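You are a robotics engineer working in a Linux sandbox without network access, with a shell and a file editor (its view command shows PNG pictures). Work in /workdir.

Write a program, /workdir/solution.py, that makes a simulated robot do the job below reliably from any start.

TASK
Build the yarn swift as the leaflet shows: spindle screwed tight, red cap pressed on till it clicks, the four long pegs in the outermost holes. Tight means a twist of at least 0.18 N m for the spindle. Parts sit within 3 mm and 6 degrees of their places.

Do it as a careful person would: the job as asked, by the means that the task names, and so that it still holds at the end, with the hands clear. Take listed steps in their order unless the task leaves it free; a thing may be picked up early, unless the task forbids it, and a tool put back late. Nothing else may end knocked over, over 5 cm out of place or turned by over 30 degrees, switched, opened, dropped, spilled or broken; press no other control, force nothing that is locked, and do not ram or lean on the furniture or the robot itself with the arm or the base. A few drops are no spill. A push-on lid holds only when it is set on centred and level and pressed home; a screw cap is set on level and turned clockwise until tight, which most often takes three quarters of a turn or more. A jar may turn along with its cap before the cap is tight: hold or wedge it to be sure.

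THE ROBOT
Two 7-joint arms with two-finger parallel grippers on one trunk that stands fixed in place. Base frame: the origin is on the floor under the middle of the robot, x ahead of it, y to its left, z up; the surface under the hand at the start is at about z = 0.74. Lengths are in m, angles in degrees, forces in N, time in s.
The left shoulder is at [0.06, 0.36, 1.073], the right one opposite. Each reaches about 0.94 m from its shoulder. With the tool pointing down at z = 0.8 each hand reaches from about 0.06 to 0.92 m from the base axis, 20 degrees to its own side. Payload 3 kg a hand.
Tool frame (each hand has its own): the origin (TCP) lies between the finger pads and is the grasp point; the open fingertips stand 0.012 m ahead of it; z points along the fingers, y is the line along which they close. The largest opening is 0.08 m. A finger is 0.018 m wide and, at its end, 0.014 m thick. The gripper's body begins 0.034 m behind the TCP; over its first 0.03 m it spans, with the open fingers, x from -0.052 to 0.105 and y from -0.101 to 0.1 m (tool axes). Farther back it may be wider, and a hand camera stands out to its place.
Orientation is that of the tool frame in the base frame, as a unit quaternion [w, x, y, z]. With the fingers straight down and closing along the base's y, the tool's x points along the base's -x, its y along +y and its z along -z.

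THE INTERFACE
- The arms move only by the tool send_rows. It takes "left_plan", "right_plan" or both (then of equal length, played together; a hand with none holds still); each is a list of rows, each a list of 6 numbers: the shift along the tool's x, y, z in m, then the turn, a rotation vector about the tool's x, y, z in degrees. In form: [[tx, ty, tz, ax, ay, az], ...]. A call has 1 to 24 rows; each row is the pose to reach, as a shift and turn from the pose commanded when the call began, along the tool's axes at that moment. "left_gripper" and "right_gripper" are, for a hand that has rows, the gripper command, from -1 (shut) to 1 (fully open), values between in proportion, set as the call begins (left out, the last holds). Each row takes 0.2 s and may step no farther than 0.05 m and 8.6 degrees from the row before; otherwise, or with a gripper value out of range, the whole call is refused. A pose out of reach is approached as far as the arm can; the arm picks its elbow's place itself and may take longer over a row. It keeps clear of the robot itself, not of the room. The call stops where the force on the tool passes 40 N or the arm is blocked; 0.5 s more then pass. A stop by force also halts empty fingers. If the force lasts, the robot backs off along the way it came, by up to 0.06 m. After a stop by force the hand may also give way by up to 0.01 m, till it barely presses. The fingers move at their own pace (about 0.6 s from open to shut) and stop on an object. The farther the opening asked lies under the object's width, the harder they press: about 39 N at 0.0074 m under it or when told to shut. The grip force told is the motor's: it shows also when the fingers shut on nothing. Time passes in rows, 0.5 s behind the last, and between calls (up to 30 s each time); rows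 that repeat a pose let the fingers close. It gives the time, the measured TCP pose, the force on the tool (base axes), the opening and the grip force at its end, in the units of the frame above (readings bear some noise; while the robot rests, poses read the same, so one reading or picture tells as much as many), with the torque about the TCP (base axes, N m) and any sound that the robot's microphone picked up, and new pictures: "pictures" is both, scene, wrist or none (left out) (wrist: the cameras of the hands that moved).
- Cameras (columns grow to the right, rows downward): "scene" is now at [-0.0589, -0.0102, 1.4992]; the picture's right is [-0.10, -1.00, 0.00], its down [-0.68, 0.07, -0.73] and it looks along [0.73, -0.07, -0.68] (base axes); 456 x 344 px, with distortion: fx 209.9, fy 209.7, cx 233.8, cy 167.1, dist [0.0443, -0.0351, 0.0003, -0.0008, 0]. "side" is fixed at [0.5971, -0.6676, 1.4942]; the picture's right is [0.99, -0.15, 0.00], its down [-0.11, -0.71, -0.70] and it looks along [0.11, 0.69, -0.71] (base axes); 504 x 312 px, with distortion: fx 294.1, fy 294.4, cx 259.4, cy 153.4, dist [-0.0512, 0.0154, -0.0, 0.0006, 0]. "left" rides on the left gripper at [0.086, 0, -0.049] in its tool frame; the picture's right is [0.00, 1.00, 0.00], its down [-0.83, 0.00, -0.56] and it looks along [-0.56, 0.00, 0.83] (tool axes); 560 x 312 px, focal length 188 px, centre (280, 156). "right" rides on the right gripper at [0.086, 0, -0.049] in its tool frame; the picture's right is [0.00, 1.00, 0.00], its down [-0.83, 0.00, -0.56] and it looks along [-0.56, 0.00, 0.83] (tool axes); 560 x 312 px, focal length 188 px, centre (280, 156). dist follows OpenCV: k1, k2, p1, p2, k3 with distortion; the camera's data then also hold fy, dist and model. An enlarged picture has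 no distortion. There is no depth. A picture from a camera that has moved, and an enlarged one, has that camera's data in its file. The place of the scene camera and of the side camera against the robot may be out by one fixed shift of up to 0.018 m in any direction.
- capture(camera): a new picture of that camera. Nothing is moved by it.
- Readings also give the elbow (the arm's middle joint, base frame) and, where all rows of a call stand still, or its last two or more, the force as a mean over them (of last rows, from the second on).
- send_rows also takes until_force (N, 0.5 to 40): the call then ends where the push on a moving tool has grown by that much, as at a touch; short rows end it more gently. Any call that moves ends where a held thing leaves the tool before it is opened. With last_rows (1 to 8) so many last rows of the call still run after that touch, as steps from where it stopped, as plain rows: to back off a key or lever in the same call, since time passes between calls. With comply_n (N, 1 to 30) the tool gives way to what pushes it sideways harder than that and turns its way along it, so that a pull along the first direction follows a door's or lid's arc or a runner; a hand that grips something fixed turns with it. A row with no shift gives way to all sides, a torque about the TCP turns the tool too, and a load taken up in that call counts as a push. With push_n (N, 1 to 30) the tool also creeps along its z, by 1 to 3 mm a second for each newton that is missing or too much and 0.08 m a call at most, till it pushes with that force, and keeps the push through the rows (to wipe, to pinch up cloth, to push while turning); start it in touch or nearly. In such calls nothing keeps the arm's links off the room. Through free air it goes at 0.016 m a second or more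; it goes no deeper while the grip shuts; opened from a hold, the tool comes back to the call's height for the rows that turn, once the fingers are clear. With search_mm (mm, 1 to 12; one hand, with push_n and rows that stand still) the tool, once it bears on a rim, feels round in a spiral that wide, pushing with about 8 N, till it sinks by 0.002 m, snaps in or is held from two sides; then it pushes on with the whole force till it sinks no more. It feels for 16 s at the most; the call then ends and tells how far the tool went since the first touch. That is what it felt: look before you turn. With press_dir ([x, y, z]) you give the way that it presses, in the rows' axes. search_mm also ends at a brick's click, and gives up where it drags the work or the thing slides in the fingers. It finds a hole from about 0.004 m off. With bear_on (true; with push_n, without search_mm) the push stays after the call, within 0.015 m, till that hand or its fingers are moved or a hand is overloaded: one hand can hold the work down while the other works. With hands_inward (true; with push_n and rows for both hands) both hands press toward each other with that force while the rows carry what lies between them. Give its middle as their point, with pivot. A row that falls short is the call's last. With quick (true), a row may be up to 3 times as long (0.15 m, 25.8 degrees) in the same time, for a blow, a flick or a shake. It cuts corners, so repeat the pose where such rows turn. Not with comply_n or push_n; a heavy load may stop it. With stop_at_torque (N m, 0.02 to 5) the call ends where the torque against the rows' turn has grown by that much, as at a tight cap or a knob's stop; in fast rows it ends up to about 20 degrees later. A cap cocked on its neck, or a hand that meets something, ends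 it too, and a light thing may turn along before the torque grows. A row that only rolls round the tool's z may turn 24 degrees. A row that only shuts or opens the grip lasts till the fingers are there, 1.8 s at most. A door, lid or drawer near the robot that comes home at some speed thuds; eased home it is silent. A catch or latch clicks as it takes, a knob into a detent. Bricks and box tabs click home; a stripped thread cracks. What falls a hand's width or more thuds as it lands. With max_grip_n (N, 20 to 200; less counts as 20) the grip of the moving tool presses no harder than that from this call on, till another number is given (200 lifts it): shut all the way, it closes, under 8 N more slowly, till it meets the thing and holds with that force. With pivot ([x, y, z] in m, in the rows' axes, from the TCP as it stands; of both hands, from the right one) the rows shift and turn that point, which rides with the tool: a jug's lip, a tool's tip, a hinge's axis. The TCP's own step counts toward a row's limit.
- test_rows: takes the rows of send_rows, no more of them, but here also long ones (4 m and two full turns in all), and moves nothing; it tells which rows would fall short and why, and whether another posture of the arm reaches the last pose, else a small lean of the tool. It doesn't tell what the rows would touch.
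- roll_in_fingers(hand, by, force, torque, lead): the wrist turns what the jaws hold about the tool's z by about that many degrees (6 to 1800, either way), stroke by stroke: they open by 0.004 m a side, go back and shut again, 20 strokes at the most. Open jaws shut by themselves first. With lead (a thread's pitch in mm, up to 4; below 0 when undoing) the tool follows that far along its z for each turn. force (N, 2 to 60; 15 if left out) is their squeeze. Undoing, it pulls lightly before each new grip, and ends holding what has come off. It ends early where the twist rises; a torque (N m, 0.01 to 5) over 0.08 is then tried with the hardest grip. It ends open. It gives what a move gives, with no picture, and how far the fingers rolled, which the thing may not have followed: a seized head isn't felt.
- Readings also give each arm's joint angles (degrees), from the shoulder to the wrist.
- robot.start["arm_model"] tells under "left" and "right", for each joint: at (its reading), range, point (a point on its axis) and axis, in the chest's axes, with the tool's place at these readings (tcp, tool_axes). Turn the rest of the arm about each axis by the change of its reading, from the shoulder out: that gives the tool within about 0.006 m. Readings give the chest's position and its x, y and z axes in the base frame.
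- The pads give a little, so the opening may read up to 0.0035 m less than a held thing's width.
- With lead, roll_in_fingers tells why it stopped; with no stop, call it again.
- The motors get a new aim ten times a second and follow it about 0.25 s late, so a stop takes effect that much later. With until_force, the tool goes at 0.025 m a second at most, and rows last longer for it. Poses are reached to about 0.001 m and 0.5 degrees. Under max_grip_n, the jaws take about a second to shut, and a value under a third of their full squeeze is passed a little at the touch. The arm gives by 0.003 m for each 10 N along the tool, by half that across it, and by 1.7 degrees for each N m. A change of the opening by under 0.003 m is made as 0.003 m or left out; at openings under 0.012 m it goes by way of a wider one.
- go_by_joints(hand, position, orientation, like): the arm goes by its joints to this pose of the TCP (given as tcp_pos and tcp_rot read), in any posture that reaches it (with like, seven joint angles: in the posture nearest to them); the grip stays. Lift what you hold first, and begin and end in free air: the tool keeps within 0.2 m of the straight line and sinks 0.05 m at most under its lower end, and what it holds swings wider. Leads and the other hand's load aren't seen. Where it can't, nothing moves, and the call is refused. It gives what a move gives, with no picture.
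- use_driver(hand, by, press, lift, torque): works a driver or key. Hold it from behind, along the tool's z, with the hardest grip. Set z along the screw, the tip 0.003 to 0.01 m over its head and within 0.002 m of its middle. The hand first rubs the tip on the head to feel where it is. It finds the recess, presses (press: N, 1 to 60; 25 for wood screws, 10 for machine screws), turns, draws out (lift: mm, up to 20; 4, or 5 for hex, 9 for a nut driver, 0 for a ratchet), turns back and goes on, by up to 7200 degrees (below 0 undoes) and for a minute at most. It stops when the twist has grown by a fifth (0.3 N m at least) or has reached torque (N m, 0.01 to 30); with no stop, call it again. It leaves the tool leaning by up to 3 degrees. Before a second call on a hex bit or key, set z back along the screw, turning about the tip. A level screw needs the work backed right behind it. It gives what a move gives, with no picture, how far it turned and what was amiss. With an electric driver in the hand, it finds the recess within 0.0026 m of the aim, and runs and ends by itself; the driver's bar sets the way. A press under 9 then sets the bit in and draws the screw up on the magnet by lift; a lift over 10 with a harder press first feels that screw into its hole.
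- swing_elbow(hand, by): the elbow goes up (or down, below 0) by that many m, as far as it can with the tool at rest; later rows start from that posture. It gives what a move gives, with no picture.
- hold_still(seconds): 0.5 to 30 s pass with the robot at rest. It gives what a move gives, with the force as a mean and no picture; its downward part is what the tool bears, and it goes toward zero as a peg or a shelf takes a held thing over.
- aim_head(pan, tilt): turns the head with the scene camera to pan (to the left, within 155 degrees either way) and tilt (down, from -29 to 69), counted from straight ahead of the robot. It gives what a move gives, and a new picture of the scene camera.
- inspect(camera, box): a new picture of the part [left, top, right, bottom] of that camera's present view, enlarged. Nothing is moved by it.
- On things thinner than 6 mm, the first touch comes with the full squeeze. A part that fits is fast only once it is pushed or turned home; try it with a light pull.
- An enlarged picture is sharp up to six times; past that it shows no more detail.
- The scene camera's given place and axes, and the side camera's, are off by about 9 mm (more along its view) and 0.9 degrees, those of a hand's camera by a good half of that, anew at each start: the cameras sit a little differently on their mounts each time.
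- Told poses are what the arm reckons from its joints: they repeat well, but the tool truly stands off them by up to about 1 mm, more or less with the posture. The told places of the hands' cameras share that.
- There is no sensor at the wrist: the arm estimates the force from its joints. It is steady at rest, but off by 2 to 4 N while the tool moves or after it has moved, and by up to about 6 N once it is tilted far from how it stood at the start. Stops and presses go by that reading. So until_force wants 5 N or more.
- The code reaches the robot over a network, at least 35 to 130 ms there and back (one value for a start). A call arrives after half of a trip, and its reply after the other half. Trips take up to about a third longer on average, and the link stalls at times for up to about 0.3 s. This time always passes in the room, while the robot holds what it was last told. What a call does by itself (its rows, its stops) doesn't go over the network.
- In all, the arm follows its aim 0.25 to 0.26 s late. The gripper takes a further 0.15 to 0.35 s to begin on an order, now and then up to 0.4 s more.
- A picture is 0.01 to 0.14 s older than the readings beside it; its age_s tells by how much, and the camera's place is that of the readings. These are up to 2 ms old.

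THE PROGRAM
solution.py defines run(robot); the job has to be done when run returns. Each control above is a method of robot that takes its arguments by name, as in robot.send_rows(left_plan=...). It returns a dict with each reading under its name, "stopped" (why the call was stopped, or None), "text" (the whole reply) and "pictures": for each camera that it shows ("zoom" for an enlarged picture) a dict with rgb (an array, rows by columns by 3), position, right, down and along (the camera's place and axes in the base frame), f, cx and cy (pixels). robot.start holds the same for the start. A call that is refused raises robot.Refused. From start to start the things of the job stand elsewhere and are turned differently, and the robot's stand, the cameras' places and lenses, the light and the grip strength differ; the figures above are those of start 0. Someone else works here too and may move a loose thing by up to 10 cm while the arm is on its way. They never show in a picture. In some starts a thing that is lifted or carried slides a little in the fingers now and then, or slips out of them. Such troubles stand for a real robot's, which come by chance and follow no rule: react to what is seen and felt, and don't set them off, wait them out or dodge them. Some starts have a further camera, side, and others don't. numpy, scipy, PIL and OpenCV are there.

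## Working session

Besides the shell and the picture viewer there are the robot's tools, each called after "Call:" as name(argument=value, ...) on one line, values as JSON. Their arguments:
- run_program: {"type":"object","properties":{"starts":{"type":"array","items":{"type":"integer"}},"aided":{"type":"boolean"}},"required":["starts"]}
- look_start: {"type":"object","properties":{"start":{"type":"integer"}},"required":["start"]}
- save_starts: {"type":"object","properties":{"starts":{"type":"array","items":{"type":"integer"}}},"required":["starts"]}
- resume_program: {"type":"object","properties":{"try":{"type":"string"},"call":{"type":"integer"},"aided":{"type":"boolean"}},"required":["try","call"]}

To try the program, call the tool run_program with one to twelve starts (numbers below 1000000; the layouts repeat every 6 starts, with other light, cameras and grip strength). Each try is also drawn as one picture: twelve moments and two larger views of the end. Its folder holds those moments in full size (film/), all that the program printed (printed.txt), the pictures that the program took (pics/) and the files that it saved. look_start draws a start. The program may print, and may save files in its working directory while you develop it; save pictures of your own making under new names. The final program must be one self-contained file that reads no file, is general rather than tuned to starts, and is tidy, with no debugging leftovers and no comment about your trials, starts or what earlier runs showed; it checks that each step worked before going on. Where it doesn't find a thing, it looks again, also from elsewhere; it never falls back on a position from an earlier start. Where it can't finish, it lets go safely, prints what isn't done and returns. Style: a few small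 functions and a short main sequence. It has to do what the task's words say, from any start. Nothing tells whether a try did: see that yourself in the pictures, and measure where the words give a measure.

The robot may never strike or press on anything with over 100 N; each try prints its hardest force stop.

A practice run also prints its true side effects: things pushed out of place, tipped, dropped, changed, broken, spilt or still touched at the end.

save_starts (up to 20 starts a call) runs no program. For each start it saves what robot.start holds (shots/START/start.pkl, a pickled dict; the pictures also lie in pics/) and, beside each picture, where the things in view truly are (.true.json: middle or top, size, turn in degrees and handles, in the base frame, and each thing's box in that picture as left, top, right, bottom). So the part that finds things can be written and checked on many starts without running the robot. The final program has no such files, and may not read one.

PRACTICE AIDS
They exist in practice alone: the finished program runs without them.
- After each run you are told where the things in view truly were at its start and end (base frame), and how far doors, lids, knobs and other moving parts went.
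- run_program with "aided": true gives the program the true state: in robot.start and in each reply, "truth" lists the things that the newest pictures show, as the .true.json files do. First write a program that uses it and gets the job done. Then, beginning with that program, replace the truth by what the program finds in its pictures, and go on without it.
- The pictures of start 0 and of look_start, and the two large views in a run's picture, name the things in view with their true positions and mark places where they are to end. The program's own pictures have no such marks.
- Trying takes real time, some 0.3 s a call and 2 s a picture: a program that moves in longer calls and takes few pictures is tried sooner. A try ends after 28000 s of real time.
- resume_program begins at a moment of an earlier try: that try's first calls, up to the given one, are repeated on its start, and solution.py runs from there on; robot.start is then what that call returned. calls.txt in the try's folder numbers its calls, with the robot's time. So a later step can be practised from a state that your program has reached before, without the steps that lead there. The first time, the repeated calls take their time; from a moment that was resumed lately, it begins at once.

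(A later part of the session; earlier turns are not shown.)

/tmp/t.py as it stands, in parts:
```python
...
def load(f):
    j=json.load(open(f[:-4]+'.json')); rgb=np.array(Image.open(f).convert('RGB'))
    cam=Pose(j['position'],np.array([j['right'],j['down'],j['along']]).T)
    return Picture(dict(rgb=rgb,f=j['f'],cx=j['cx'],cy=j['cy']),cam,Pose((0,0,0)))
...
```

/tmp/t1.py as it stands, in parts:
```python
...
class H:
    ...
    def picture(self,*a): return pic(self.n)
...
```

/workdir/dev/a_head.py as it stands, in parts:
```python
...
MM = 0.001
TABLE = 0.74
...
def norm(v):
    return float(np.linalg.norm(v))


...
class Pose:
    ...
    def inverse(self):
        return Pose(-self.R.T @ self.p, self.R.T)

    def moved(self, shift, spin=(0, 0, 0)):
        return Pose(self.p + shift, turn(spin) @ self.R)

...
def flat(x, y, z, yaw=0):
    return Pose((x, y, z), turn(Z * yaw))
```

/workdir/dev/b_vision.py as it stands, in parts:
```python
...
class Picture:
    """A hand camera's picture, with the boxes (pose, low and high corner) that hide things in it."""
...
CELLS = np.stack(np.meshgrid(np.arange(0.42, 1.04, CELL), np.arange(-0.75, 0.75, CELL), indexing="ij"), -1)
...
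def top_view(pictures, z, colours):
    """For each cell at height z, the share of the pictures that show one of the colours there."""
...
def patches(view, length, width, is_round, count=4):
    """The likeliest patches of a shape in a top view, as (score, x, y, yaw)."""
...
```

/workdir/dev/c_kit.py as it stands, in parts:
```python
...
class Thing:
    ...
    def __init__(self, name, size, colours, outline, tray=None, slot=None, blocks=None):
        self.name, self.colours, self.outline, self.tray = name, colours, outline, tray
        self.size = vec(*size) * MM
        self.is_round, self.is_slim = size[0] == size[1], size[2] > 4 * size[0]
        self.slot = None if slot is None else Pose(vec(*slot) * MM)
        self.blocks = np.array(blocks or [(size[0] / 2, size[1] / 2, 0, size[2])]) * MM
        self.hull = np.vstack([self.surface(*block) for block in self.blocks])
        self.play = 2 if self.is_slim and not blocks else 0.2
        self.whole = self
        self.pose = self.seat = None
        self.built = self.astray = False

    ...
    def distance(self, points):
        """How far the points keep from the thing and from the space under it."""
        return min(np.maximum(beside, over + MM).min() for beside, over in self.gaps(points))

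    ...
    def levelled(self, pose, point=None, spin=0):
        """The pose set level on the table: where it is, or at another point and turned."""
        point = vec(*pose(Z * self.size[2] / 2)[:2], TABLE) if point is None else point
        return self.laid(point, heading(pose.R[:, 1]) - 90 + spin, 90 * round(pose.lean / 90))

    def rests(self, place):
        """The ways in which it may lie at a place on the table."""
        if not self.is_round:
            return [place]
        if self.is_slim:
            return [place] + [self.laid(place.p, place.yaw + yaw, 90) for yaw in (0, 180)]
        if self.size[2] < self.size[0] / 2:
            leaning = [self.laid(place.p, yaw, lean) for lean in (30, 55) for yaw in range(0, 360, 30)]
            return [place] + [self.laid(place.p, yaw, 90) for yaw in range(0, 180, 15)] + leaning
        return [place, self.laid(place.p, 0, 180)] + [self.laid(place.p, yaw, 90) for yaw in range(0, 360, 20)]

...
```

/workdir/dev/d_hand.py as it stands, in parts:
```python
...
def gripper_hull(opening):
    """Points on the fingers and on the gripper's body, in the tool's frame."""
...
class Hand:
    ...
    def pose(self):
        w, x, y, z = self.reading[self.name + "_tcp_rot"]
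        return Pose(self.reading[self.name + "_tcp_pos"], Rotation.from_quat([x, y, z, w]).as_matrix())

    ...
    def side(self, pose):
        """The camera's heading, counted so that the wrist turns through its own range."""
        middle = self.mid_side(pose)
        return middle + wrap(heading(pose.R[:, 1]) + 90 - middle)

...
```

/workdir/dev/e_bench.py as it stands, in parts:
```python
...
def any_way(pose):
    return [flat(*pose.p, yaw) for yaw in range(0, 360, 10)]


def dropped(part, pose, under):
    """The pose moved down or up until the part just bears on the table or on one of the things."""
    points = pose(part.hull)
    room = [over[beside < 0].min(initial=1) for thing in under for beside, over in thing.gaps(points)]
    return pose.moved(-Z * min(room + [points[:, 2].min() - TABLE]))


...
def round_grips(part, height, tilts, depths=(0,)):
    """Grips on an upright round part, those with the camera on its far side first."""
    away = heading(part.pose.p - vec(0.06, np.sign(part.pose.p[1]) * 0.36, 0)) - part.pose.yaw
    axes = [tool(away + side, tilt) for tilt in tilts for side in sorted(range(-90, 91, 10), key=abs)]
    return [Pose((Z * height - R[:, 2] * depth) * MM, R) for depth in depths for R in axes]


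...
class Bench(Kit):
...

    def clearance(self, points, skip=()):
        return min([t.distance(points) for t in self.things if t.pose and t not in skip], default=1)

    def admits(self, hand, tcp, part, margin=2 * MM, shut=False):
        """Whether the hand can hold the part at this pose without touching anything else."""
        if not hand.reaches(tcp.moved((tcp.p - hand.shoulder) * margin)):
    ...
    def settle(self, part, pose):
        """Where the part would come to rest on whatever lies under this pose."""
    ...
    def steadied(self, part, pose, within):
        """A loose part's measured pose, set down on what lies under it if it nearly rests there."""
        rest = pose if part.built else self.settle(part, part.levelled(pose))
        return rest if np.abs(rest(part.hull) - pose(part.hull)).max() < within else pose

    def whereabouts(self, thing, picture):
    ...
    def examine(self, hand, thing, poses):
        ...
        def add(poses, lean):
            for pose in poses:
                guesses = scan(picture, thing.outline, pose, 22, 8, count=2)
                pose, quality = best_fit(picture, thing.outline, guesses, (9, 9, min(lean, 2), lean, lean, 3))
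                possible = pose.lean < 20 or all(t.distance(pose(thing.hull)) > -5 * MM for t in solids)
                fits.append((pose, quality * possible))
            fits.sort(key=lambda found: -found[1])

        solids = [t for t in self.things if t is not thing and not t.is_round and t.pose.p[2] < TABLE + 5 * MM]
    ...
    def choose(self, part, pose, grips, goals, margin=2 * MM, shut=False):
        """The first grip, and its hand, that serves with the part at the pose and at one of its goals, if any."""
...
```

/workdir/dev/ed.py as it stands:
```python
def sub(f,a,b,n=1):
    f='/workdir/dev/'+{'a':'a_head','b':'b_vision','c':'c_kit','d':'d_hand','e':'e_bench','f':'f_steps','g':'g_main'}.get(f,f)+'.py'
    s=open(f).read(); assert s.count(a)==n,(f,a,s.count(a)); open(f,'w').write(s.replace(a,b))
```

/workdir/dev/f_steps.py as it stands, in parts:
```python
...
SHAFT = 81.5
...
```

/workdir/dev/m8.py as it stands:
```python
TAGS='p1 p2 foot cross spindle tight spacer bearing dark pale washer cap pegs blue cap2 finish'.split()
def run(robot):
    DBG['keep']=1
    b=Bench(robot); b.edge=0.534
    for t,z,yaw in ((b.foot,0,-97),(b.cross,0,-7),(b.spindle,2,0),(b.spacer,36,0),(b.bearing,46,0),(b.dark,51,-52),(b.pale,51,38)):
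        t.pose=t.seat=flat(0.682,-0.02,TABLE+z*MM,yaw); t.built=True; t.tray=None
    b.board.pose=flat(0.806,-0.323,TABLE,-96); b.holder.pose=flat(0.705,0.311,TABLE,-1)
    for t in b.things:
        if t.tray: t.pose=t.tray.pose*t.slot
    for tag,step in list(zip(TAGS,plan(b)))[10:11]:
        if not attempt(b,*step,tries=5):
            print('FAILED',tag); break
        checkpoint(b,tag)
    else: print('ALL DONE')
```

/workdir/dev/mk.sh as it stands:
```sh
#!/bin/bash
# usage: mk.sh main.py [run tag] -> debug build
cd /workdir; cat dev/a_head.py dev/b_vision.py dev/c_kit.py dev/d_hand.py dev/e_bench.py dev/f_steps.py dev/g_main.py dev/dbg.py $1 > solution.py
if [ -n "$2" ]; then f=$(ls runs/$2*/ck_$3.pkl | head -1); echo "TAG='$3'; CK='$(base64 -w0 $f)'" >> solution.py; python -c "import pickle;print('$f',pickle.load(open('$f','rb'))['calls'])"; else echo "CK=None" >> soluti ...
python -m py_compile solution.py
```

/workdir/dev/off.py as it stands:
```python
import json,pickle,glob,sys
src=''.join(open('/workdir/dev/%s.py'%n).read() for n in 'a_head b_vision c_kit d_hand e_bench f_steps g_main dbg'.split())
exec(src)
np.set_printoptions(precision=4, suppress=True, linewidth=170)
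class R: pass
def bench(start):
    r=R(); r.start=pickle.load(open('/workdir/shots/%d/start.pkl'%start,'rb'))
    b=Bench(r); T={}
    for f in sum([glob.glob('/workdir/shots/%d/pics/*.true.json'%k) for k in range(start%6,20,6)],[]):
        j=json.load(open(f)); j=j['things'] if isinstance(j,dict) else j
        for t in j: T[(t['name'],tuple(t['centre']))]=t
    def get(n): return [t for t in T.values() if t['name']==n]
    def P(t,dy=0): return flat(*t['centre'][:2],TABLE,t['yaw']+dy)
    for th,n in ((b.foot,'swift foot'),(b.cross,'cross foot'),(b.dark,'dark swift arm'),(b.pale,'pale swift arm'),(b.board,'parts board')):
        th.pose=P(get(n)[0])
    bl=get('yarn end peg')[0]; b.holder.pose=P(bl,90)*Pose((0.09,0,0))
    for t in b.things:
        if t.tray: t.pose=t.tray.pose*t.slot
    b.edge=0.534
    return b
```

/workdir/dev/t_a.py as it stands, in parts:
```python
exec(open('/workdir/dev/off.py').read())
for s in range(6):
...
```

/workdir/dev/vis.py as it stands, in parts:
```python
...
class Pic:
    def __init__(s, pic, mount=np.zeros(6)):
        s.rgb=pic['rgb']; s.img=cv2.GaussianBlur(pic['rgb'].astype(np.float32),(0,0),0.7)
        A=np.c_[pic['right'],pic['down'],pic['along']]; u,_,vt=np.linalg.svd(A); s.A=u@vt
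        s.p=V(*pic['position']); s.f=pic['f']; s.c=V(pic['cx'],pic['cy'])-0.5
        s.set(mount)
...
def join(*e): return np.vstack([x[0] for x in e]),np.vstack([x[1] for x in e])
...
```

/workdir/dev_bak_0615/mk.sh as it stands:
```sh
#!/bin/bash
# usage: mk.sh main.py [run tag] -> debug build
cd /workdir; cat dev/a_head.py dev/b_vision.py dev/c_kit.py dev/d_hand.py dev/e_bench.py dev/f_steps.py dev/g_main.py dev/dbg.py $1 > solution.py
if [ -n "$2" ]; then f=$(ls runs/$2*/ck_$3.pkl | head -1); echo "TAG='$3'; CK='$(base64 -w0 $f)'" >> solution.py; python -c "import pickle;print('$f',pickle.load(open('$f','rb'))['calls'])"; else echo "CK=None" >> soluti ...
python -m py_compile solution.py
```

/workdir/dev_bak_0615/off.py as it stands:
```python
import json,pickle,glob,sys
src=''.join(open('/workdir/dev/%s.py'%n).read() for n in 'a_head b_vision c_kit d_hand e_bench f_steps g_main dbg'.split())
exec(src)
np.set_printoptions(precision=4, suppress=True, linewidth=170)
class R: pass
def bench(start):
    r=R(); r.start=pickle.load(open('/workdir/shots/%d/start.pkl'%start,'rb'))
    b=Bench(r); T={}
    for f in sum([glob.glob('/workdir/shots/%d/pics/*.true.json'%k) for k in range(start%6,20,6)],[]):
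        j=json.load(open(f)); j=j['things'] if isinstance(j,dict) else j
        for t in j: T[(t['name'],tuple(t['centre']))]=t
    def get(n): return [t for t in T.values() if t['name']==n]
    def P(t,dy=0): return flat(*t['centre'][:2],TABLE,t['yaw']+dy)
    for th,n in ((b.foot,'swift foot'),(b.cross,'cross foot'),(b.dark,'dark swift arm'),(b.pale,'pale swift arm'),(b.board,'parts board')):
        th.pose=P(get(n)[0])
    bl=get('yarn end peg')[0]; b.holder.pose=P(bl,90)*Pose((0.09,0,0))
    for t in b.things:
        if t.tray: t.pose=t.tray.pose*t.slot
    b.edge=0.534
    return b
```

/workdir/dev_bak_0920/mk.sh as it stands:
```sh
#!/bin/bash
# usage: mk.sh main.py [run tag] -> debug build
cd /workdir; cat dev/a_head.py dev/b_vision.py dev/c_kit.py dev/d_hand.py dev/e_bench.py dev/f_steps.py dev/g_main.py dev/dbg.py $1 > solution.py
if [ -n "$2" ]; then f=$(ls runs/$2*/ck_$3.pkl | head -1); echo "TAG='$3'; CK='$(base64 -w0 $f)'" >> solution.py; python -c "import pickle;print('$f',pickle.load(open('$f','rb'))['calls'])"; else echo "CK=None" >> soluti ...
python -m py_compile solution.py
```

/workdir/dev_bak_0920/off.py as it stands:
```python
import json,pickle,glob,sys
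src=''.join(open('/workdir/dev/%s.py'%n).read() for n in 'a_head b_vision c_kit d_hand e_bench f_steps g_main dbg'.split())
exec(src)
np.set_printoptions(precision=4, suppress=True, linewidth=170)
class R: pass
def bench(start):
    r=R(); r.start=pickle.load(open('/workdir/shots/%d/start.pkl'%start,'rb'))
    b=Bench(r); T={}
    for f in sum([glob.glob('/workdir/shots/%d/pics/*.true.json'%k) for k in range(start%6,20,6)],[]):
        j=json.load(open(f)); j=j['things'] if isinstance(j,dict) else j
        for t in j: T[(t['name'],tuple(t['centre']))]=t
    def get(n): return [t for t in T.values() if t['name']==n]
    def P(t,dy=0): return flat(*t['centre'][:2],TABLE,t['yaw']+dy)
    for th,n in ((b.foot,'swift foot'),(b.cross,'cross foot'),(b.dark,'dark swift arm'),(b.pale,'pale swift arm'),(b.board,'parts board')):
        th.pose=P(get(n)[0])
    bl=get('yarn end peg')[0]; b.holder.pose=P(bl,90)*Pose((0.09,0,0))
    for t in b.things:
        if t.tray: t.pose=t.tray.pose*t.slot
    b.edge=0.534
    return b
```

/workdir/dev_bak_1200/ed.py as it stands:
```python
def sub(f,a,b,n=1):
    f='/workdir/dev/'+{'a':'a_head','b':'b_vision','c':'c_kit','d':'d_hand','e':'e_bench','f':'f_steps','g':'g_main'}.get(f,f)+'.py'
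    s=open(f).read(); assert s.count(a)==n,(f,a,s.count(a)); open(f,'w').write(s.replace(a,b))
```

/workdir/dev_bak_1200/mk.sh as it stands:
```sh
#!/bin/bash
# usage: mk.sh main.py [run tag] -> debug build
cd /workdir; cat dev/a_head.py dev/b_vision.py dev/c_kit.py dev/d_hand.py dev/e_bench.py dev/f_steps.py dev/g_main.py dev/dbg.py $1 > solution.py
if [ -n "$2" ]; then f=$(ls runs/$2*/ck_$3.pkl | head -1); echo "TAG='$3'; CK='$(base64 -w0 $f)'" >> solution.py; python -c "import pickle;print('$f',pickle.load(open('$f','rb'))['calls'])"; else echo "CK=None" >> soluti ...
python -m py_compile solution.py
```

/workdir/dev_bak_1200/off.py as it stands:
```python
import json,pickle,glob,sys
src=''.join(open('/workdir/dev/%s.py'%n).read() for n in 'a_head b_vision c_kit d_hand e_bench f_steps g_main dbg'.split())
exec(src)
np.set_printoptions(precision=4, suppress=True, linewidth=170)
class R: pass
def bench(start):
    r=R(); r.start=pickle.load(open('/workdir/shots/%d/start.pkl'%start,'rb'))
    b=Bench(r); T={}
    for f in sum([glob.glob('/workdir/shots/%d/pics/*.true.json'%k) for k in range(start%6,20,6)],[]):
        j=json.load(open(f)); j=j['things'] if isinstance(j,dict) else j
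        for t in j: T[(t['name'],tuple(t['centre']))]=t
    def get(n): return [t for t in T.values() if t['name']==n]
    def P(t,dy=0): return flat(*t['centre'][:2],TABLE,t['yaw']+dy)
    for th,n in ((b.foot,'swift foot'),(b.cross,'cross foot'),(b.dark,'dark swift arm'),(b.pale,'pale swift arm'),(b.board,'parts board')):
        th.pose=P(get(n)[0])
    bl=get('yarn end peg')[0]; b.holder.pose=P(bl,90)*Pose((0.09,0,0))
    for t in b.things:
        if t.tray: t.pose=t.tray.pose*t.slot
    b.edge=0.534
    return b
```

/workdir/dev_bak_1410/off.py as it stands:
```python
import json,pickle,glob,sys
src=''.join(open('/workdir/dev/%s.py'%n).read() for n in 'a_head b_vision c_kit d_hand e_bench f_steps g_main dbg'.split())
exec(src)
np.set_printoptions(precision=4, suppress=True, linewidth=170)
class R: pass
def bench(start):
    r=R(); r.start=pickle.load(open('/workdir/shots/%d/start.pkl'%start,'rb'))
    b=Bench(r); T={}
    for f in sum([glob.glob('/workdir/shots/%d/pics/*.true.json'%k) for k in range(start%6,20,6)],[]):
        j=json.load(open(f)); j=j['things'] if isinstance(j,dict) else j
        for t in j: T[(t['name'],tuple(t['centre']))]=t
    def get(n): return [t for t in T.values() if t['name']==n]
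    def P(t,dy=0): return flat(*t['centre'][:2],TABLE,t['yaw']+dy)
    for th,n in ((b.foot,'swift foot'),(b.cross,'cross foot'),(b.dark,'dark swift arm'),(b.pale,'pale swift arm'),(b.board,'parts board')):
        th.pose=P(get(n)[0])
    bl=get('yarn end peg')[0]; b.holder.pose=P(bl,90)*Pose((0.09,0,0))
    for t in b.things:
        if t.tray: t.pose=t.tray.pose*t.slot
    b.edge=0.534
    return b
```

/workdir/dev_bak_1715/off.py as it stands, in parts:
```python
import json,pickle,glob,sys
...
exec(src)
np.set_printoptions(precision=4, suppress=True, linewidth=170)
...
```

View /workdir/pics/a.png

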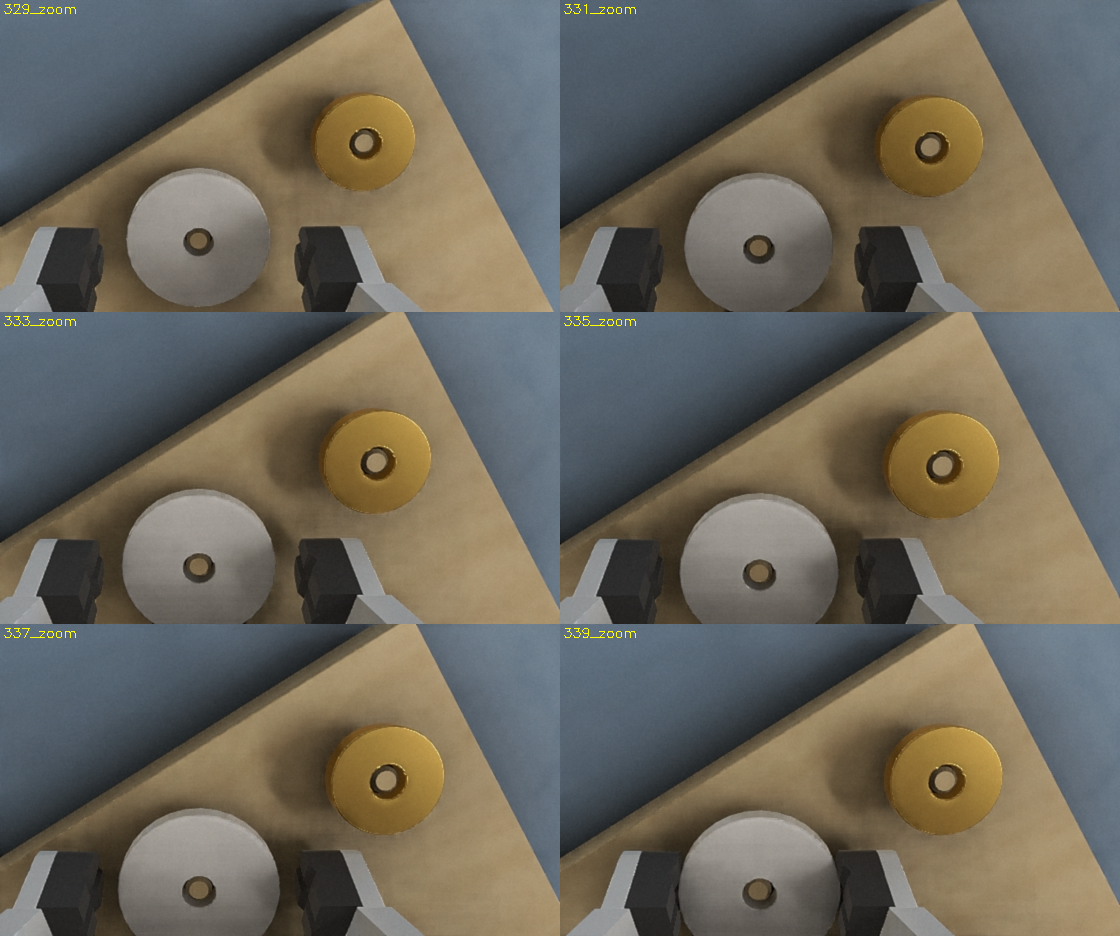

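```bash
cd /workdir; cat > /tmp/e4.py <<'EOF'
exec(open('/workdir/dev/ed.py').read())
sub('e','''    def clearance(self, points, skip=()):
        return min([t.distance(points) for t in self.things if t.pose and t not in skip], default=1)
''','''    def clearance(self, points, skip=()):
        """How far the points keep from everything; parts in trays count as larger, since a touch upsets them."""
        others = [t for t in self.things if t.pose and t not in skip]
        return min([t.distance(points) - 5 * MM * bool(t.tray) for t in others], default=1)
''')
EOF
python /tmp/e4.py; cat > /tmp/t2.py <<'EOF'
exec(open('/workdir/dev/off.py').read())
rng=np.random.default_rng(0)
for s in range(6):
  for rep in range(2):
    b=bench(s)
    if rep:
        for tr in (b.board,b.holder): tr.pose=tr.pose.moved(np.r_[rng.uniform(-.01,.01,2),0],Z*rng.uniform(-15,15))
        for t in b.things:
            if t.tray: t.pose=t.tray.pose*t.slot
    hub=(0.68,-0.02); out=[]
    def put(t,z,yaw=0): t.pose=flat(*hub,TABLE+z*MM,yaw); t.tray=None; t.built=True
    put(b.foot,0,90); put(b.cross,0,0); b.pale.pose=flat(0.575,-0.44,TABLE,90); b.dark.pose=flat(0.645,-0.44,TABLE,90)
    def test(t,grips,z):
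        h,g=b.choose(t,t.pose,grips,any_way(flat(*hub,TABLE+z*MM)))
        if not h: out.append(t.name+' NONE'); return
        tcp=t.pose*g; pts=tcp(gripper_hull(t.size[1]+0.012))
        c=min([o.distance(pts) for o in b.things if o.tray and o is not t],default=1)
        out.append('%s %s side %.0f tilt %.0f c=%.0f'%(t.name.split()[0],h.name[0],h.side(tcp),180-tcp.lean,min(c/MM,99)))
    test(b.spindle,round_grips(b.spindle,56,(0,)),10); put(b.spindle,2)
    for t,z in ((b.spacer,36),(b.bearing,46)):
        test(t,round_grips(t,t.size[2]/2/MM,(25,10,0),(7,9,11)),SHAFT); put(t,z)
    put(b.dark,51,135); put(b.pale,51,45)
    test(b.washer,round_grips(b.washer,2.5,(25,10,0),(7,9,11)),SHAFT); put(b.washer,67)
    test(b.cap,round_grips(b.cap,15,(0,)),SHAFT); put(b.cap,73)
    put(b.dark,51,90); put(b.pale,51,0); hub=(0.68,0.19)
    for t in b.pegs+[b.blue]:
        test(t,round_grips(t,t.size[2]/MM-16,(0,15,30)),81); t.pose=None; t.tray=None
    print(s,' | '.join(out))
EOF
python /tmp/t2.py
```

```text
0 spindle r side 5 tilt 0 c=33 | spacer r side -35 tilt 25 c=10 | bearing r side -40 tilt 25 c=11 | top r side -3 tilt 25 c=10 | red r side -2 tilt 0 c=99 | skein l side -6 tilt 0 c=18 | skein l side -6 tilt 0 c=18 | skein l side -5 tilt 0 c=18 | skein l side -5 tilt 15 c=99 | yarn l side -7 tilt 0 c=99
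0 spindle r side 5 tilt 0 c=33 | spacer r side 14 tilt 25 c=8 | bearing r side -50 tilt 25 c=9 | top r side -4 tilt 25 c=10 | red r side -1 tilt 0 c=99 | skein l side -7 tilt 0 c=18 | skein l side -5 tilt 0 c=18 | skein l side -4 tilt 0 c=18 | skein l side -3 tilt 15 c=99 | yarn l side -8 tilt 0 c=99
1 spindle r side 4 tilt 0 c=34 | spacer r side -35 tilt 25 c=11 | bearing r side -39 tilt 25 c=10 | top r side -3 tilt 25 c=10 | red r side -2 tilt 0 c=99 | skein l side -7 tilt 0 c=18 | skein l side -5 tilt 0 c=18 | skein l side -3 tilt 0 c=18 | skein l side -1 tilt 0 c=99 | yarn l side -10 tilt 0 c=99
1 spindle r side 5 tilt 0 c=34 | spacer r side -24 tilt 25 c=7 | bearing r side -39 tilt 25 c=10 | top r side -3 tilt 25 c=10 | red r side -1 tilt 0 c=99 | skein l side -6 tilt 0 c=18 | skein l side -4 tilt 0 c=18 | skein l side -3 tilt 0 c=18 | skein l side -2 tilt 15 c=99 | yarn l side -7 tilt 0 c=99
2 spindle r side 7 tilt 0 c=34 | spacer r side -22 tilt 25 c=10 | bearing r side -27 tilt 25 c=11 | top r side -1 tilt 25 c=10 | red r side 0 tilt 0 c=99 | skein l side -4 tilt 0 c=18 | skein l side -2 tilt 0 c=18 | skein l side -0 tilt 0 c=18 | skein l side 1 tilt 15 c=99 | yarn l side -7 tilt 0 c=99
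2 spindle r side 5 tilt 0 c=33 | spacer r side -12 tilt 25 c=9 | bearing r side -17 tilt 25 c=9 | top r side -1 tilt 25 c=10 | red r side -1 tilt 0 c=99 | skein l side -4 tilt 0 c=18 | skein l side -2 tilt 0 c=18 | skein l side 0 tilt 0 c=18 | skein l side 2 tilt 15 c=99 | yarn l side -6 tilt 0 c=99
3 spindle r side 9 tilt 0 c=33 | spacer r side 18 tilt 25 c=8 | bearing r side -46 tilt 25 c=10 | top r side -0 tilt 25 c=10 | red r side 3 tilt 0 c=99 | skein l side -5 tilt 0 c=18 | skein l side -5 tilt 0 c=18 | skein l side -5 tilt 0 c=18 | skein l side -6 tilt 0 c=99 | yarn l side -4 tilt 0 c=99
3 spindle r side 9 tilt 0 c=35 | spacer r side 7 tilt 25 c=8 | bearing r side -57 tilt 25 c=7 | top r side -0 tilt 25 c=14 | red r side 4 tilt 0 c=99 | skein l side -5 tilt 0 c=18 | skein l side -5 tilt 0 c=18 | skein l side -5 tilt 0 c=18 | skein l side -5 tilt 0 c=99 | yarn l side -5 tilt 0 c=99
4 spindle r side 6 tilt 0 c=33 | spacer r side -34 tilt 25 c=7 | bearing r side -48 tilt 25 c=10 | top r side -2 tilt 25 c=10 | red r side 0 tilt 0 c=99 | skein l side -5 tilt 0 c=18 | skein l side -4 tilt 0 c=18 | skein l side -4 tilt 0 c=18 | skein l side -4 tilt 0 c=99 | yarn l side -5 tilt 0 c=99
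4 spindle r side 6 tilt 0 c=34 | spacer r side -23 tilt 25 c=9 | bearing r side -28 tilt 25 c=10 | top r side -2 tilt 25 c=10 | red r side -1 tilt 0 c=99 | skein l side -5 tilt 0 c=18 | skein l side -4 tilt 0 c=18 | skein l side -4 tilt 0 c=18 | skein l side -3 tilt 0 c=99 | yarn l side -5 tilt 0 c=99
5 spindle r side 1 tilt 0 c=31 | spacer r side -5 tilt 25 c=11 | bearing r side -9 tilt 25 c=10 | top r side -3 tilt 25 c=10 | red r side -4 tilt 0 c=99 | skein l side -2 tilt 0 c=18 | skein l side -3 tilt 0 c=18 | skein l side -3 tilt 15 c=23 | skein l side -4 tilt 15 c=99 | yarn l side -1 tilt 0 c=99
5 spindle r side 2 tilt 0 c=33 | spacer r side -16 tilt 25 c=11 | bearing r side -20 tilt 25 c=10 | top r side -4 tilt 25 c=10 | red r side -4 tilt 0 c=99 | skein l side -2 tilt 0 c=18 | skein l side -3 tilt 0 c=18 | skein l side -3 tilt 15 c=23 | skein l side -4 tilt 30 c=84 | yarn l side -1 tilt 0 c=99
```

```bash
cd /workdir; ls runs/066_start46/pics/*right.png | xargs -n1 basename | tr '\n' ' '; ls runs/066_start46/pics/*.png | xargs -n1 basename | sed -n 20,50p | tr '\n' ' '
```

```text
456_right.png 464_right.png 471_right.png 478_right.png 483_right.png 496_right.png 504_right.png 512_right.png 528_right.png 538_right.png 542_right.png 549_right.png 558_right.png 573_right.png 581_right.png 585_right.png 592_right.png 601_right.png 652_right.png 659_right.png 663_right.png 668_right.png 483_right.png 484_zoom.png 485_zoom.png 488_zoom.png 496_right.png 497_zoom.png 498_zoom.png 500_zoom.png 501_zoom.png 502_zoom.png 504_right.png 505_zoom.png 506_zoom.png 507_zoom.png 509_zoom.png 512_right.png 513_zoom.png 514_zoom.png 515_zoom.png 516_zoom.png 517_zoom.png 523_zoom.png 528_right.png 529_left.png 530_zoom.png 531_zoom.png 532_zoom.png 533_zoom.png 538_right.png 539_zoom.png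 542_right.png 
```

```bash
cd /workdir; cat > /tmp/t3.py <<'EOF'
exec(open('/workdir/dev/off.py').read())
os.chdir('/tmp')
P='/workdir/runs/066_start46/pics/'
def pic(n):
    j=json.load(open(P+n+'.json')); rgb=cv2.imread(P+n+'.png')[:,:,::-1]
    R=np.array([j['right'],j['down'],j['along']]).T; R=Rotation.from_matrix(R).as_matrix()
    return Picture(dict(rgb=rgb,f=j['f'],cx=j['cx'],cy=j['cy']),Pose(j['position'],R),Pose((0,0,0)))
ims=[]
for n in ('496','504','512'):
    p=pic(n+'_right'); v=(top_view([p],TABLE+0.02,('brass',))*(CELLS[...,0]>0.534)).astype(np.float32)
    print(n,'round',[tuple(np.round(f,3).tolist()) for f in patches(v,0.028,0.028,True,6)])
    print(n,'edge',[tuple(np.round(f,3).tolist()) for f in patches(v,0.028,0.008,False,6)])
    m=cv2.resize((v[::-1,::-1][30:186,160:440]*255).astype(np.uint8),(560,312),interpolation=cv2.INTER_NEAREST)
    ims.append(np.hstack([p.rgb[:,:,::-1].astype(np.uint8),np.dstack([m]*3)]))
cv2.imwrite('/workdir/pics/a.png',np.vstack(ims))
EOF
python /tmp/t3.py
```

```text
496 round [(0.762, 0.675, -0.045, 0.0), (0.568, 0.654, -0.006, 0.0), (0.511, 0.63, -0.03, 0.0), (0.431, 0.609, -0.042, 0.0), (0.422, 0.711, 0.039, 0.0), (0.416, 0.738, 0.063, 0.0)]
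496 edge [(0.881, 0.711, 0.042, 30.0), (0.846, 0.759, 0.078, 40.0), (0.811, 0.594, -0.054, 30.0), (0.803, 0.675, -0.045, 0.0), (0.8, 0.729, 0.054, 40.0), (0.785, 0.66, 0.0, 50.0)]
504 round [(0.683, 0.672, -0.048, 0.0), (0.487, 0.594, -0.039, 0.0), (0.445, 0.696, -0.045, 0.0), (0.154, 0.573, -0.042, 0.0), (0.154, 0.615, -0.033, 0.0), (0.118, 0.717, -0.051, 0.0)]
504 edge [(0.829, 0.594, -0.036, 20.0), (0.795, 0.666, -0.051, 90.0), (0.679, 0.702, -0.042, 120.0), (0.677, 0.675, -0.054, 40.0), (0.611, 0.675, -0.042, 130.0), (0.611, 0.576, -0.045, 30.0)]
512 round [(0.762, 0.678, -0.048, 0.0), (0.452, 0.66, -0.015, 0.0), (0.424, 0.639, -0.033, 0.0), (0.349, 0.714, 0.03, 0.0), (0.32, 0.609, -0.057, 0.0), (0.284, 0.759, 0.063, 0.0)]
512 edge [(0.923, 0.714, 0.03, 40.0), (0.908, 0.759, 0.066, 40.0), (0.891, 0.606, -0.057, 40.0), (0.846, 0.741, 0.051, 40.0), (0.8, 0.663, -0.012, 40.0), (0.791, 0.624, -0.045, 30.0)]
```

View /workdir/pics/a.png

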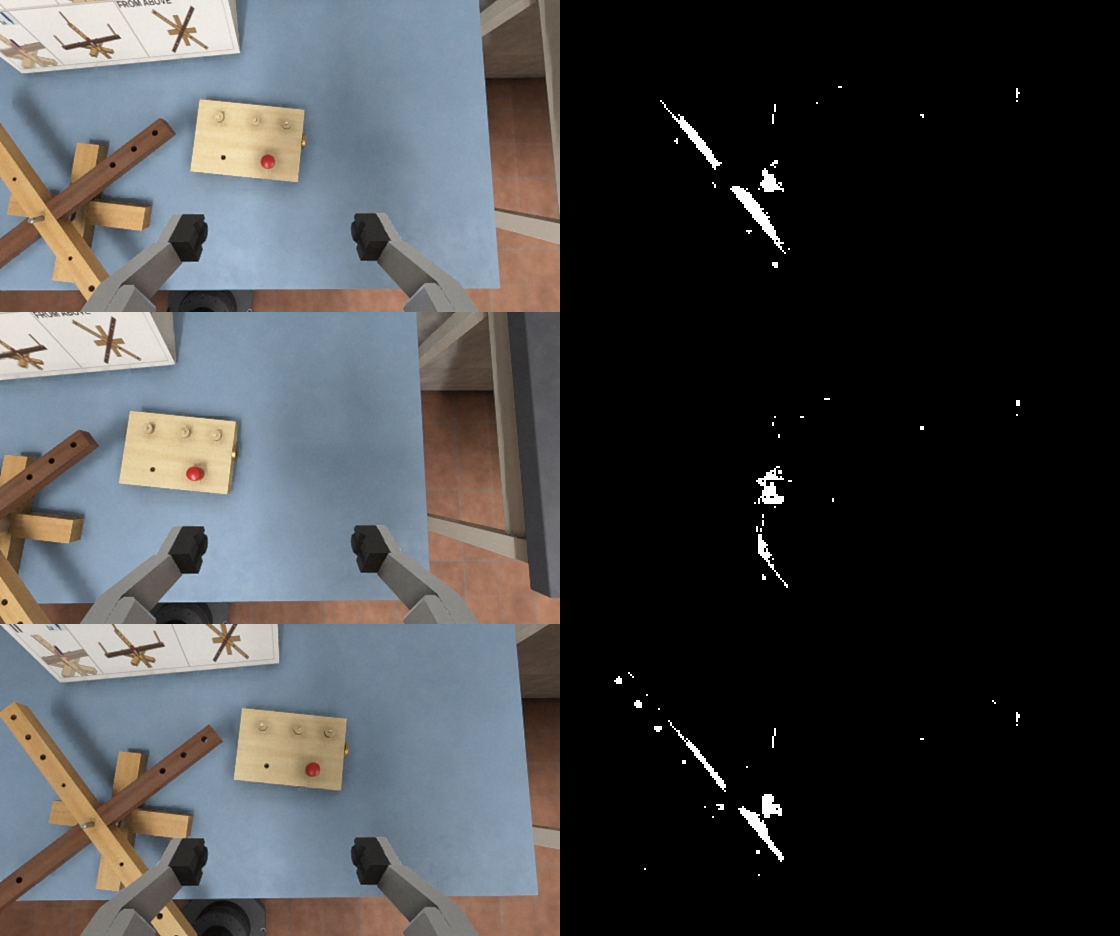

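```bash
cd /workdir; cat > /tmp/e5.py <<'EOF'
exec(open('/workdir/dev/ed.py').read())
sub('e','''        rest = pose if part.built else self.settle(part, part.levelled(pose))
        return rest if np.abs(rest(part.hull) - pose(part.hull)).max() < within else pose
''','''        level = self.settle(part, part.levelled(pose))
        leaning = dropped(part, pose, [thing for thing in self.things if thing is not part])
        for rest, limit in () if part.built else ((level, within), (leaning, 6 * MM)):
            if np.abs(rest(part.hull) - pose(part.hull)).max() < limit:
                return rest
        return pose
''')
sub('e','''                possible = pose.lean < 20 or all(t.distance(pose(thing.hull)) > -5 * MM for t in solids)
                fits.append((pose, quality * possible))
            fits.sort(key=lambda found: -found[1])
''','''                fits.append((pose, quality * credible(pose)))
            fits.sort(key=lambda found: -found[1])

        def credible(pose):
            """Neither a ring seen edge on, which fits any straight edge, nor a fallen part inside another."""
            eye = pose.inverse()(picture.camera.p)
            if thing.is_ring and abs(eye[2]) < 0.13 * norm(eye):
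                return False
            return pose.lean < 20 or all(t.distance(pose(thing.hull)) > -5 * MM for t in solids)
''')
sub('c','''        self.is_round, self.is_slim = size[0] == size[1], size[2] > 4 * size[0]
''','''        self.is_round, self.is_slim = size[0] == size[1], size[2] > 4 * size[0]
        self.is_ring = self.is_round and size[2] < size[0] / 2
''')
sub('c','''        if self.size[2] < self.size[0] / 2:
''','''        if self.is_ring:
''')
EOF
python /tmp/e5.py; dev/mk.sh dev/m8.py
```

```text
(no output)
```

Call:
resume_program(try="065_start46", call=394, aided=true)

```text
start 46: the program ran to its end; ended at 852 s after 74 calls; force stops 0; side effects: none; picture: runs/071_start46/film.png
truly, at the start (base frame, m): swift foot middle [0.823, -0.053, 0.75], turned -99.0 degrees; cross foot middle [0.89, 0.205, 0.75], turned 1.0 degrees; spacer ring middle [0.846, -0.272, 0.777], turned -96.0 degrees; bearing washer middle [0.84, -0.336, 0.774], turned -96.0 degrees; top washer middle [0.834, -0.391, 0.774], turned -96.0 degrees; dark swift arm middle [0.68, -0.06, 0.748], turned -90.0 degrees; pale swift arm middle [0.622, -0.028, 0.748], turned -93.0 degrees; skein peg middle [0.66, 0.312, 0.798], turned -91.0 degrees; skein peg middle [0.705, 0.311, 0.798], turned -91.0 degrees; skein peg middle [0.75, 0.31, 0.798], turned -91.0 degrees; skein peg middle [0.795, 0.309, 0.798], turned -91.0 degrees; yarn end peg middle [0.615, 0.312, 0.773], turned -91.0 degrees; spindle middle [0.775, -0.279, 0.786], turned -96.0 degrees; spindle cap middle [0.767, -0.359, 0.776], turned -96.0 degrees; parts board middle [0.806, -0.323, 0.758], turned -96.0 degrees
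truly, at the end (base frame, m): swift foot middle [0.682, -0.02, 0.75], turned -97.0 degrees; cross foot middle [0.682, -0.02, 0.75], turned -7.0 degrees; top washer middle [0.682, -0.02, 0.809], turned -88.0 degrees; dark swift arm middle [0.682, -0.019, 0.799], turned -52.0 degrees; pale swift arm middle [0.682, -0.02, 0.799], turned 38.0 degrees; skein peg middle [0.66, 0.312, 0.798], turned -91.0 degrees; skein peg middle [0.705, 0.311, 0.798], turned -91.0 degrees; skein peg middle [0.75, 0.31, 0.798], turned -91.0 degrees; skein peg middle [0.795, 0.309, 0.798], turned -91.0 degrees; yarn end peg middle [0.615, 0.312, 0.773], turned -91.0 degrees; spindle middle [0.682, -0.02, 0.782], turned -117.0 degrees; peg holder middle [0.705, 0.311, 0.75], turned -91.0 degrees; parts board middle [0.806, -0.323, 0.758], turned -96.0 degrees; leaflet middle [1.055, -0.084, 0.873], turned -85.0 degrees
brate 0.96
   calibrate 0.97
   calibrate 0.97
  fit 1 parts board q=0.99 (0.8065 -0.3232 0.7409 yaw -95.86 lean 0.41) true [0.806, -0.323] bot 0.740 yaw -96.0 tilt 0 ['0.99']
  fit 2 peg holder q=0.82 (0.7052 0.3118 0.7398 yaw -1.23 lean 0.46) true [0.705, 0.311] bot 0.740 yaw -91.0 tilt 0 ['0.82']
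  fit 3 peg holder q=0.82 (0.7052 0.3118 0.7399 yaw -1.20 lean 0.36) true [0.705, 0.311] bot 0.740 yaw -91.0 tilt 0 ['0.82']
  fit 4 peg holder q=0.41 (0.8764 0.7162 0.7434 yaw 0.09 lean 0.83) true [0.705, 0.311] bot 0.740 yaw -91.0 tilt 0 ['0.41']
  fit 5 dark arm q=0.76 (0.6821 -0.0207 0.7911 yaw -51.75 lean 0.50) true [0.682, -0.02] bot 0.791 yaw -52.0 tilt 0 find
  fit 6 top washer q=0.34 (0.8346 -0.3784 0.7721 yaw -95.85 lean 0.01) true [0.834, -0.379] bot 0.762 yaw -101.0 tilt 32
top washer: the top washer is not seen where it should be
CHECKPOINT trouble22 22
  fit 7 parts board q=0.99 (0.8058 -0.3224 0.7397 yaw -95.76 lean 0.16) true [0.806, -0.323] bot 0.740 yaw -96.0 tilt 0 ['0.99']
  fit 8 peg holder q=0.90 (0.7048 0.3110 0.7392 yaw -1.01 lean 1.67) true [0.705, 0.311] bot 0.740 yaw -91.0 tilt 0 ['0.90']
  fit 9 dark arm q=0.79 (0.6814 -0.0208 0.7904 yaw -51.80 lean 0.85) true [0.682, -0.02] bot 0.791 yaw -52.0 tilt 0 find
  fit 10 top washer q=0.49 (0.8351 -0.3780 0.7642 yaw -122.70 lean 2.14) true [0.834, -0.379] bot 0.762 yaw -101.0 tilt 32 find
  fit 11 top washer q=0.86 (0.8349 -0.3801 0.7658 yaw 100.78 lean 31.00) true [0.834, -0.379] bot 0.762 yaw -101.0 tilt 32 find
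  fit 12 top washer q=0.79 (0.8338 -0.3797 0.7703 yaw 100.80 lean 31.53) true [0.834, -0.379] bot 0.762 yaw -101.0 tilt 32
  fit 13 top washer q=0.89 (0.8342 -0.3804 0.7697 yaw 98.18 lean 32.64) true [0.834, -0.379] bot 0.762 yaw -101.0 tilt 32
  fit 14 held top washer q=0.46 (0.6831 -0.0432 0.8536 yaw 110.12 lean 6.56) true [0.683, -0.044] bot 0.852 yaw -88.0 tilt 7
  fit 15 held top washer q=0.67 (0.6827 -0.0429 0.8531 yaw 110.10 lean 8.57) true [0.683, -0.044] bot 0.852 yaw -88.0 tilt 7 wide
  fit 16 held top washer q=0.86 (0.6848 -0.0467 0.8315 yaw 109.86 lean 1.27) true [0.685, -0.047] bot 0.831 yaw -88.0 tilt 2
  fit 17 pale arm q=0.87 (0.6809 -0.0190 0.7910 yaw 38.68 lean 0.19) true [0.682, -0.02] bot 0.791 yaw 38.0 tilt 0
   eased 1 17.3:0 16.2:1 15.7:0 15.0:1 14.1:1 13.0:1 12.8:2 11.6:2 11.8:2 10.9:2 8.5:1 6.1:2 5.9:3 5.8:6*
  fit 18 top washer q=0.82 (0.6813 -0.0193 0.8051 yaw 110.00 lean 0.03) true [0.682, -0.02] bot 0.807 yaw -88.0 tilt 0
CHECKPOINT washer 74
ALL DONE
```

Call:
resume_program(try="065_start46", call=656, aided=true)

```text
start 46: the program ran to its end; ended at 1556 s after 149 calls; force stops 0; side effects: none; picture: runs/072_start46/film.png
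truly, at the start (base frame, m): swift foot middle [0.823, -0.053, 0.75], turned -99.0 degrees; cross foot middle [0.89, 0.205, 0.75], turned 1.0 degrees; spacer ring middle [0.846, -0.272, 0.777], turned -96.0 degrees; bearing washer middle [0.84, -0.336, 0.774], turned -96.0 degrees; top washer middle [0.834, -0.391, 0.774], turned -96.0 degrees; dark swift arm middle [0.68, -0.06, 0.748], turned -90.0 degrees; pale swift arm middle [0.622, -0.028, 0.748], turned -93.0 degrees; skein peg middle [0.66, 0.312, 0.798], turned -91.0 degrees; skein peg middle [0.705, 0.311, 0.798], turned -91.0 degrees; skein peg middle [0.75, 0.31, 0.798], turned -91.0 degrees; skein peg middle [0.795, 0.309, 0.798], turned -91.0 degrees; yarn end peg middle [0.615, 0.312, 0.773], turned -91.0 degrees; spindle middle [0.775, -0.279, 0.786], turned -96.0 degrees; spindle cap middle [0.767, -0.359, 0.776], turned -96.0 degrees; parts board middle [0.806, -0.323, 0.758], turned -96.0 degrees
truly, at the end (base frame, m): swift foot middle [0.683, -0.02, 0.75], turned -97.0 degrees; cross foot middle [0.683, -0.02, 0.75], turned -7.0 degrees; top washer middle [0.684, -0.02, 0.809], turned -174.0 degrees; dark swift arm middle [0.683, -0.02, 0.799], turned -52.0 degrees; pale swift arm middle [0.683, -0.02, 0.799], turned 38.0 degrees; skein peg middle [0.66, 0.312, 0.798], turned -91.0 degrees; skein peg middle [0.705, 0.311, 0.798], turned -91.0 degrees; skein peg middle [0.75, 0.31, 0.798], turned -91.0 degrees; skein peg middle [0.795, 0.309, 0.798], turned -91.0 degrees; yarn end peg middle [0.615, 0.312, 0.773], turned -91.0 degrees; spindle middle [0.683, -0.02, 0.782], turned -117.0 degrees; parts board middle [0.805, -0.314, 0.758], turned -95.0 degrees; peg holder middle [0.705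, 0.311, 0.75], turned -91.0 degrees; leaflet middle [1.055, -0.084, 0.873], turned -85.0 degrees
 0.759 yaw 179.0 tilt 90
top washer: the top washer is not seen where it should be
CHECKPOINT trouble74 74
  fit 29 parts board q=0.99 (0.8059 -0.3146 0.7407 yaw -94.80 lean 0.39) true [0.805, -0.314] bot 0.740 yaw -95.0 tilt 0 ['0.99']
  fit 30 peg holder q=0.82 (0.7051 0.3127 0.7400 yaw -1.05 lean 0.52) true [0.705, 0.311] bot 0.740 yaw -91.0 tilt 0 ['0.82']
  fit 31 peg holder q=0.88 (0.7051 0.3126 0.7400 yaw -1.06 lean 0.47) true [0.705, 0.311] bot 0.740 yaw -91.0 tilt 0 ['0.88']
  fit 32 dark arm q=0.81 (0.6816 -0.0200 0.7908 yaw -51.64 lean 1.43) true [0.682, -0.02] bot 0.791 yaw -52.0 tilt 0 find
  fit 33 top washer q=0.48 (0.8335 -0.3789 0.7754 yaw 100.57 lean 56.40) true [0.83, -0.37] bot 0.759 yaw 179.0 tilt 90 find
  fit 34 top washer q=0.44 (0.6796 -0.0256 0.7666 yaw -72.61 lean 30.27) true [0.83, -0.37] bot 0.759 yaw 179.0 tilt 90 find
  fit 35 top washer q=0.29 (0.6458 -0.0263 0.8197 yaw 52.27 lean 65.53) true [0.83, -0.37] bot 0.759 yaw 179.0 tilt 90 find
  fit 36 top washer q=0.26 (0.6756 0.0030 0.8168 yaw -160.33 lean 114.97) true [0.83, -0.37] bot 0.759 yaw 179.0 tilt 90 find
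  fit 37 top washer q=0.40 (0.7038 0.0293 0.7402 yaw 17.79 lean 0.73) true [0.83, -0.37] bot 0.759 yaw 179.0 tilt 90 find
  fit 38 top washer q=0.85 (0.8294 -0.3720 0.7776 yaw -15.85 lean 90.41) true [0.83, -0.37] bot 0.759 yaw 179.0 tilt 90 find
  fit 39 top washer q=0.76 (0.8294 -0.3714 0.7777 yaw -12.44 lean 90.30) true [0.83, -0.37] bot 0.759 yaw 179.0 tilt 90
  fit 40 held top washer q=0.83 (0.8300 -0.3708 0.8047 yaw -21.98 lean 90.58) true [0.83, -0.37] bot 0.789 yaw 179.0 tilt 90
  fit 41 top washer q=0.98 (0.7820 -0.4836 0.7371 yaw 29.89 lean 7.30) true [0.781, -0.483] bot 0.740 yaw -174.0 tilt 0 find
  fit 42 top washer q=0.51 (0.7805 -0.4826 0.7402 yaw 29.49 lean 0.03) true [0.781, -0.483] bot 0.740 yaw -174.0 tilt 0
  fit 43 held top washer q=0.89 (0.6528 -0.0156 0.8533 yaw 29.95 lean 0.97) true [0.655, -0.017] bot 0.854 yaw -174.0 tilt 0
  fit 44 held top washer q=0.85 (0.6545 -0.0155 0.8313 yaw 29.95 lean 0.81) true [0.657, -0.017] bot 0.832 yaw -174.0 tilt 1
  fit 45 pale arm q=0.82 (0.6813 -0.0191 0.7913 yaw 38.65 lean 0.07) true [0.682, -0.02] bot 0.791 yaw 38.0 tilt 0
   eased 1 17.1:0 16.0:-0 15.5:-0 14.6:1 14.4:-1 13.0:-1 13.0:2 13.1:3 12.9:5* 12.9:2 13.1:3 13.0:3 8.1:-1 7.9:0 6.0:1 3.7:2 1.5:1 0.4:1
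  fit 46 top washer q=0.77 (0.6802 -0.0196 0.8028 yaw 30.00 lean 0.06) true [0.684, -0.02] bot 0.807 yaw -174.0 tilt 0
CHECKPOINT washer 149
ALL DONE
```

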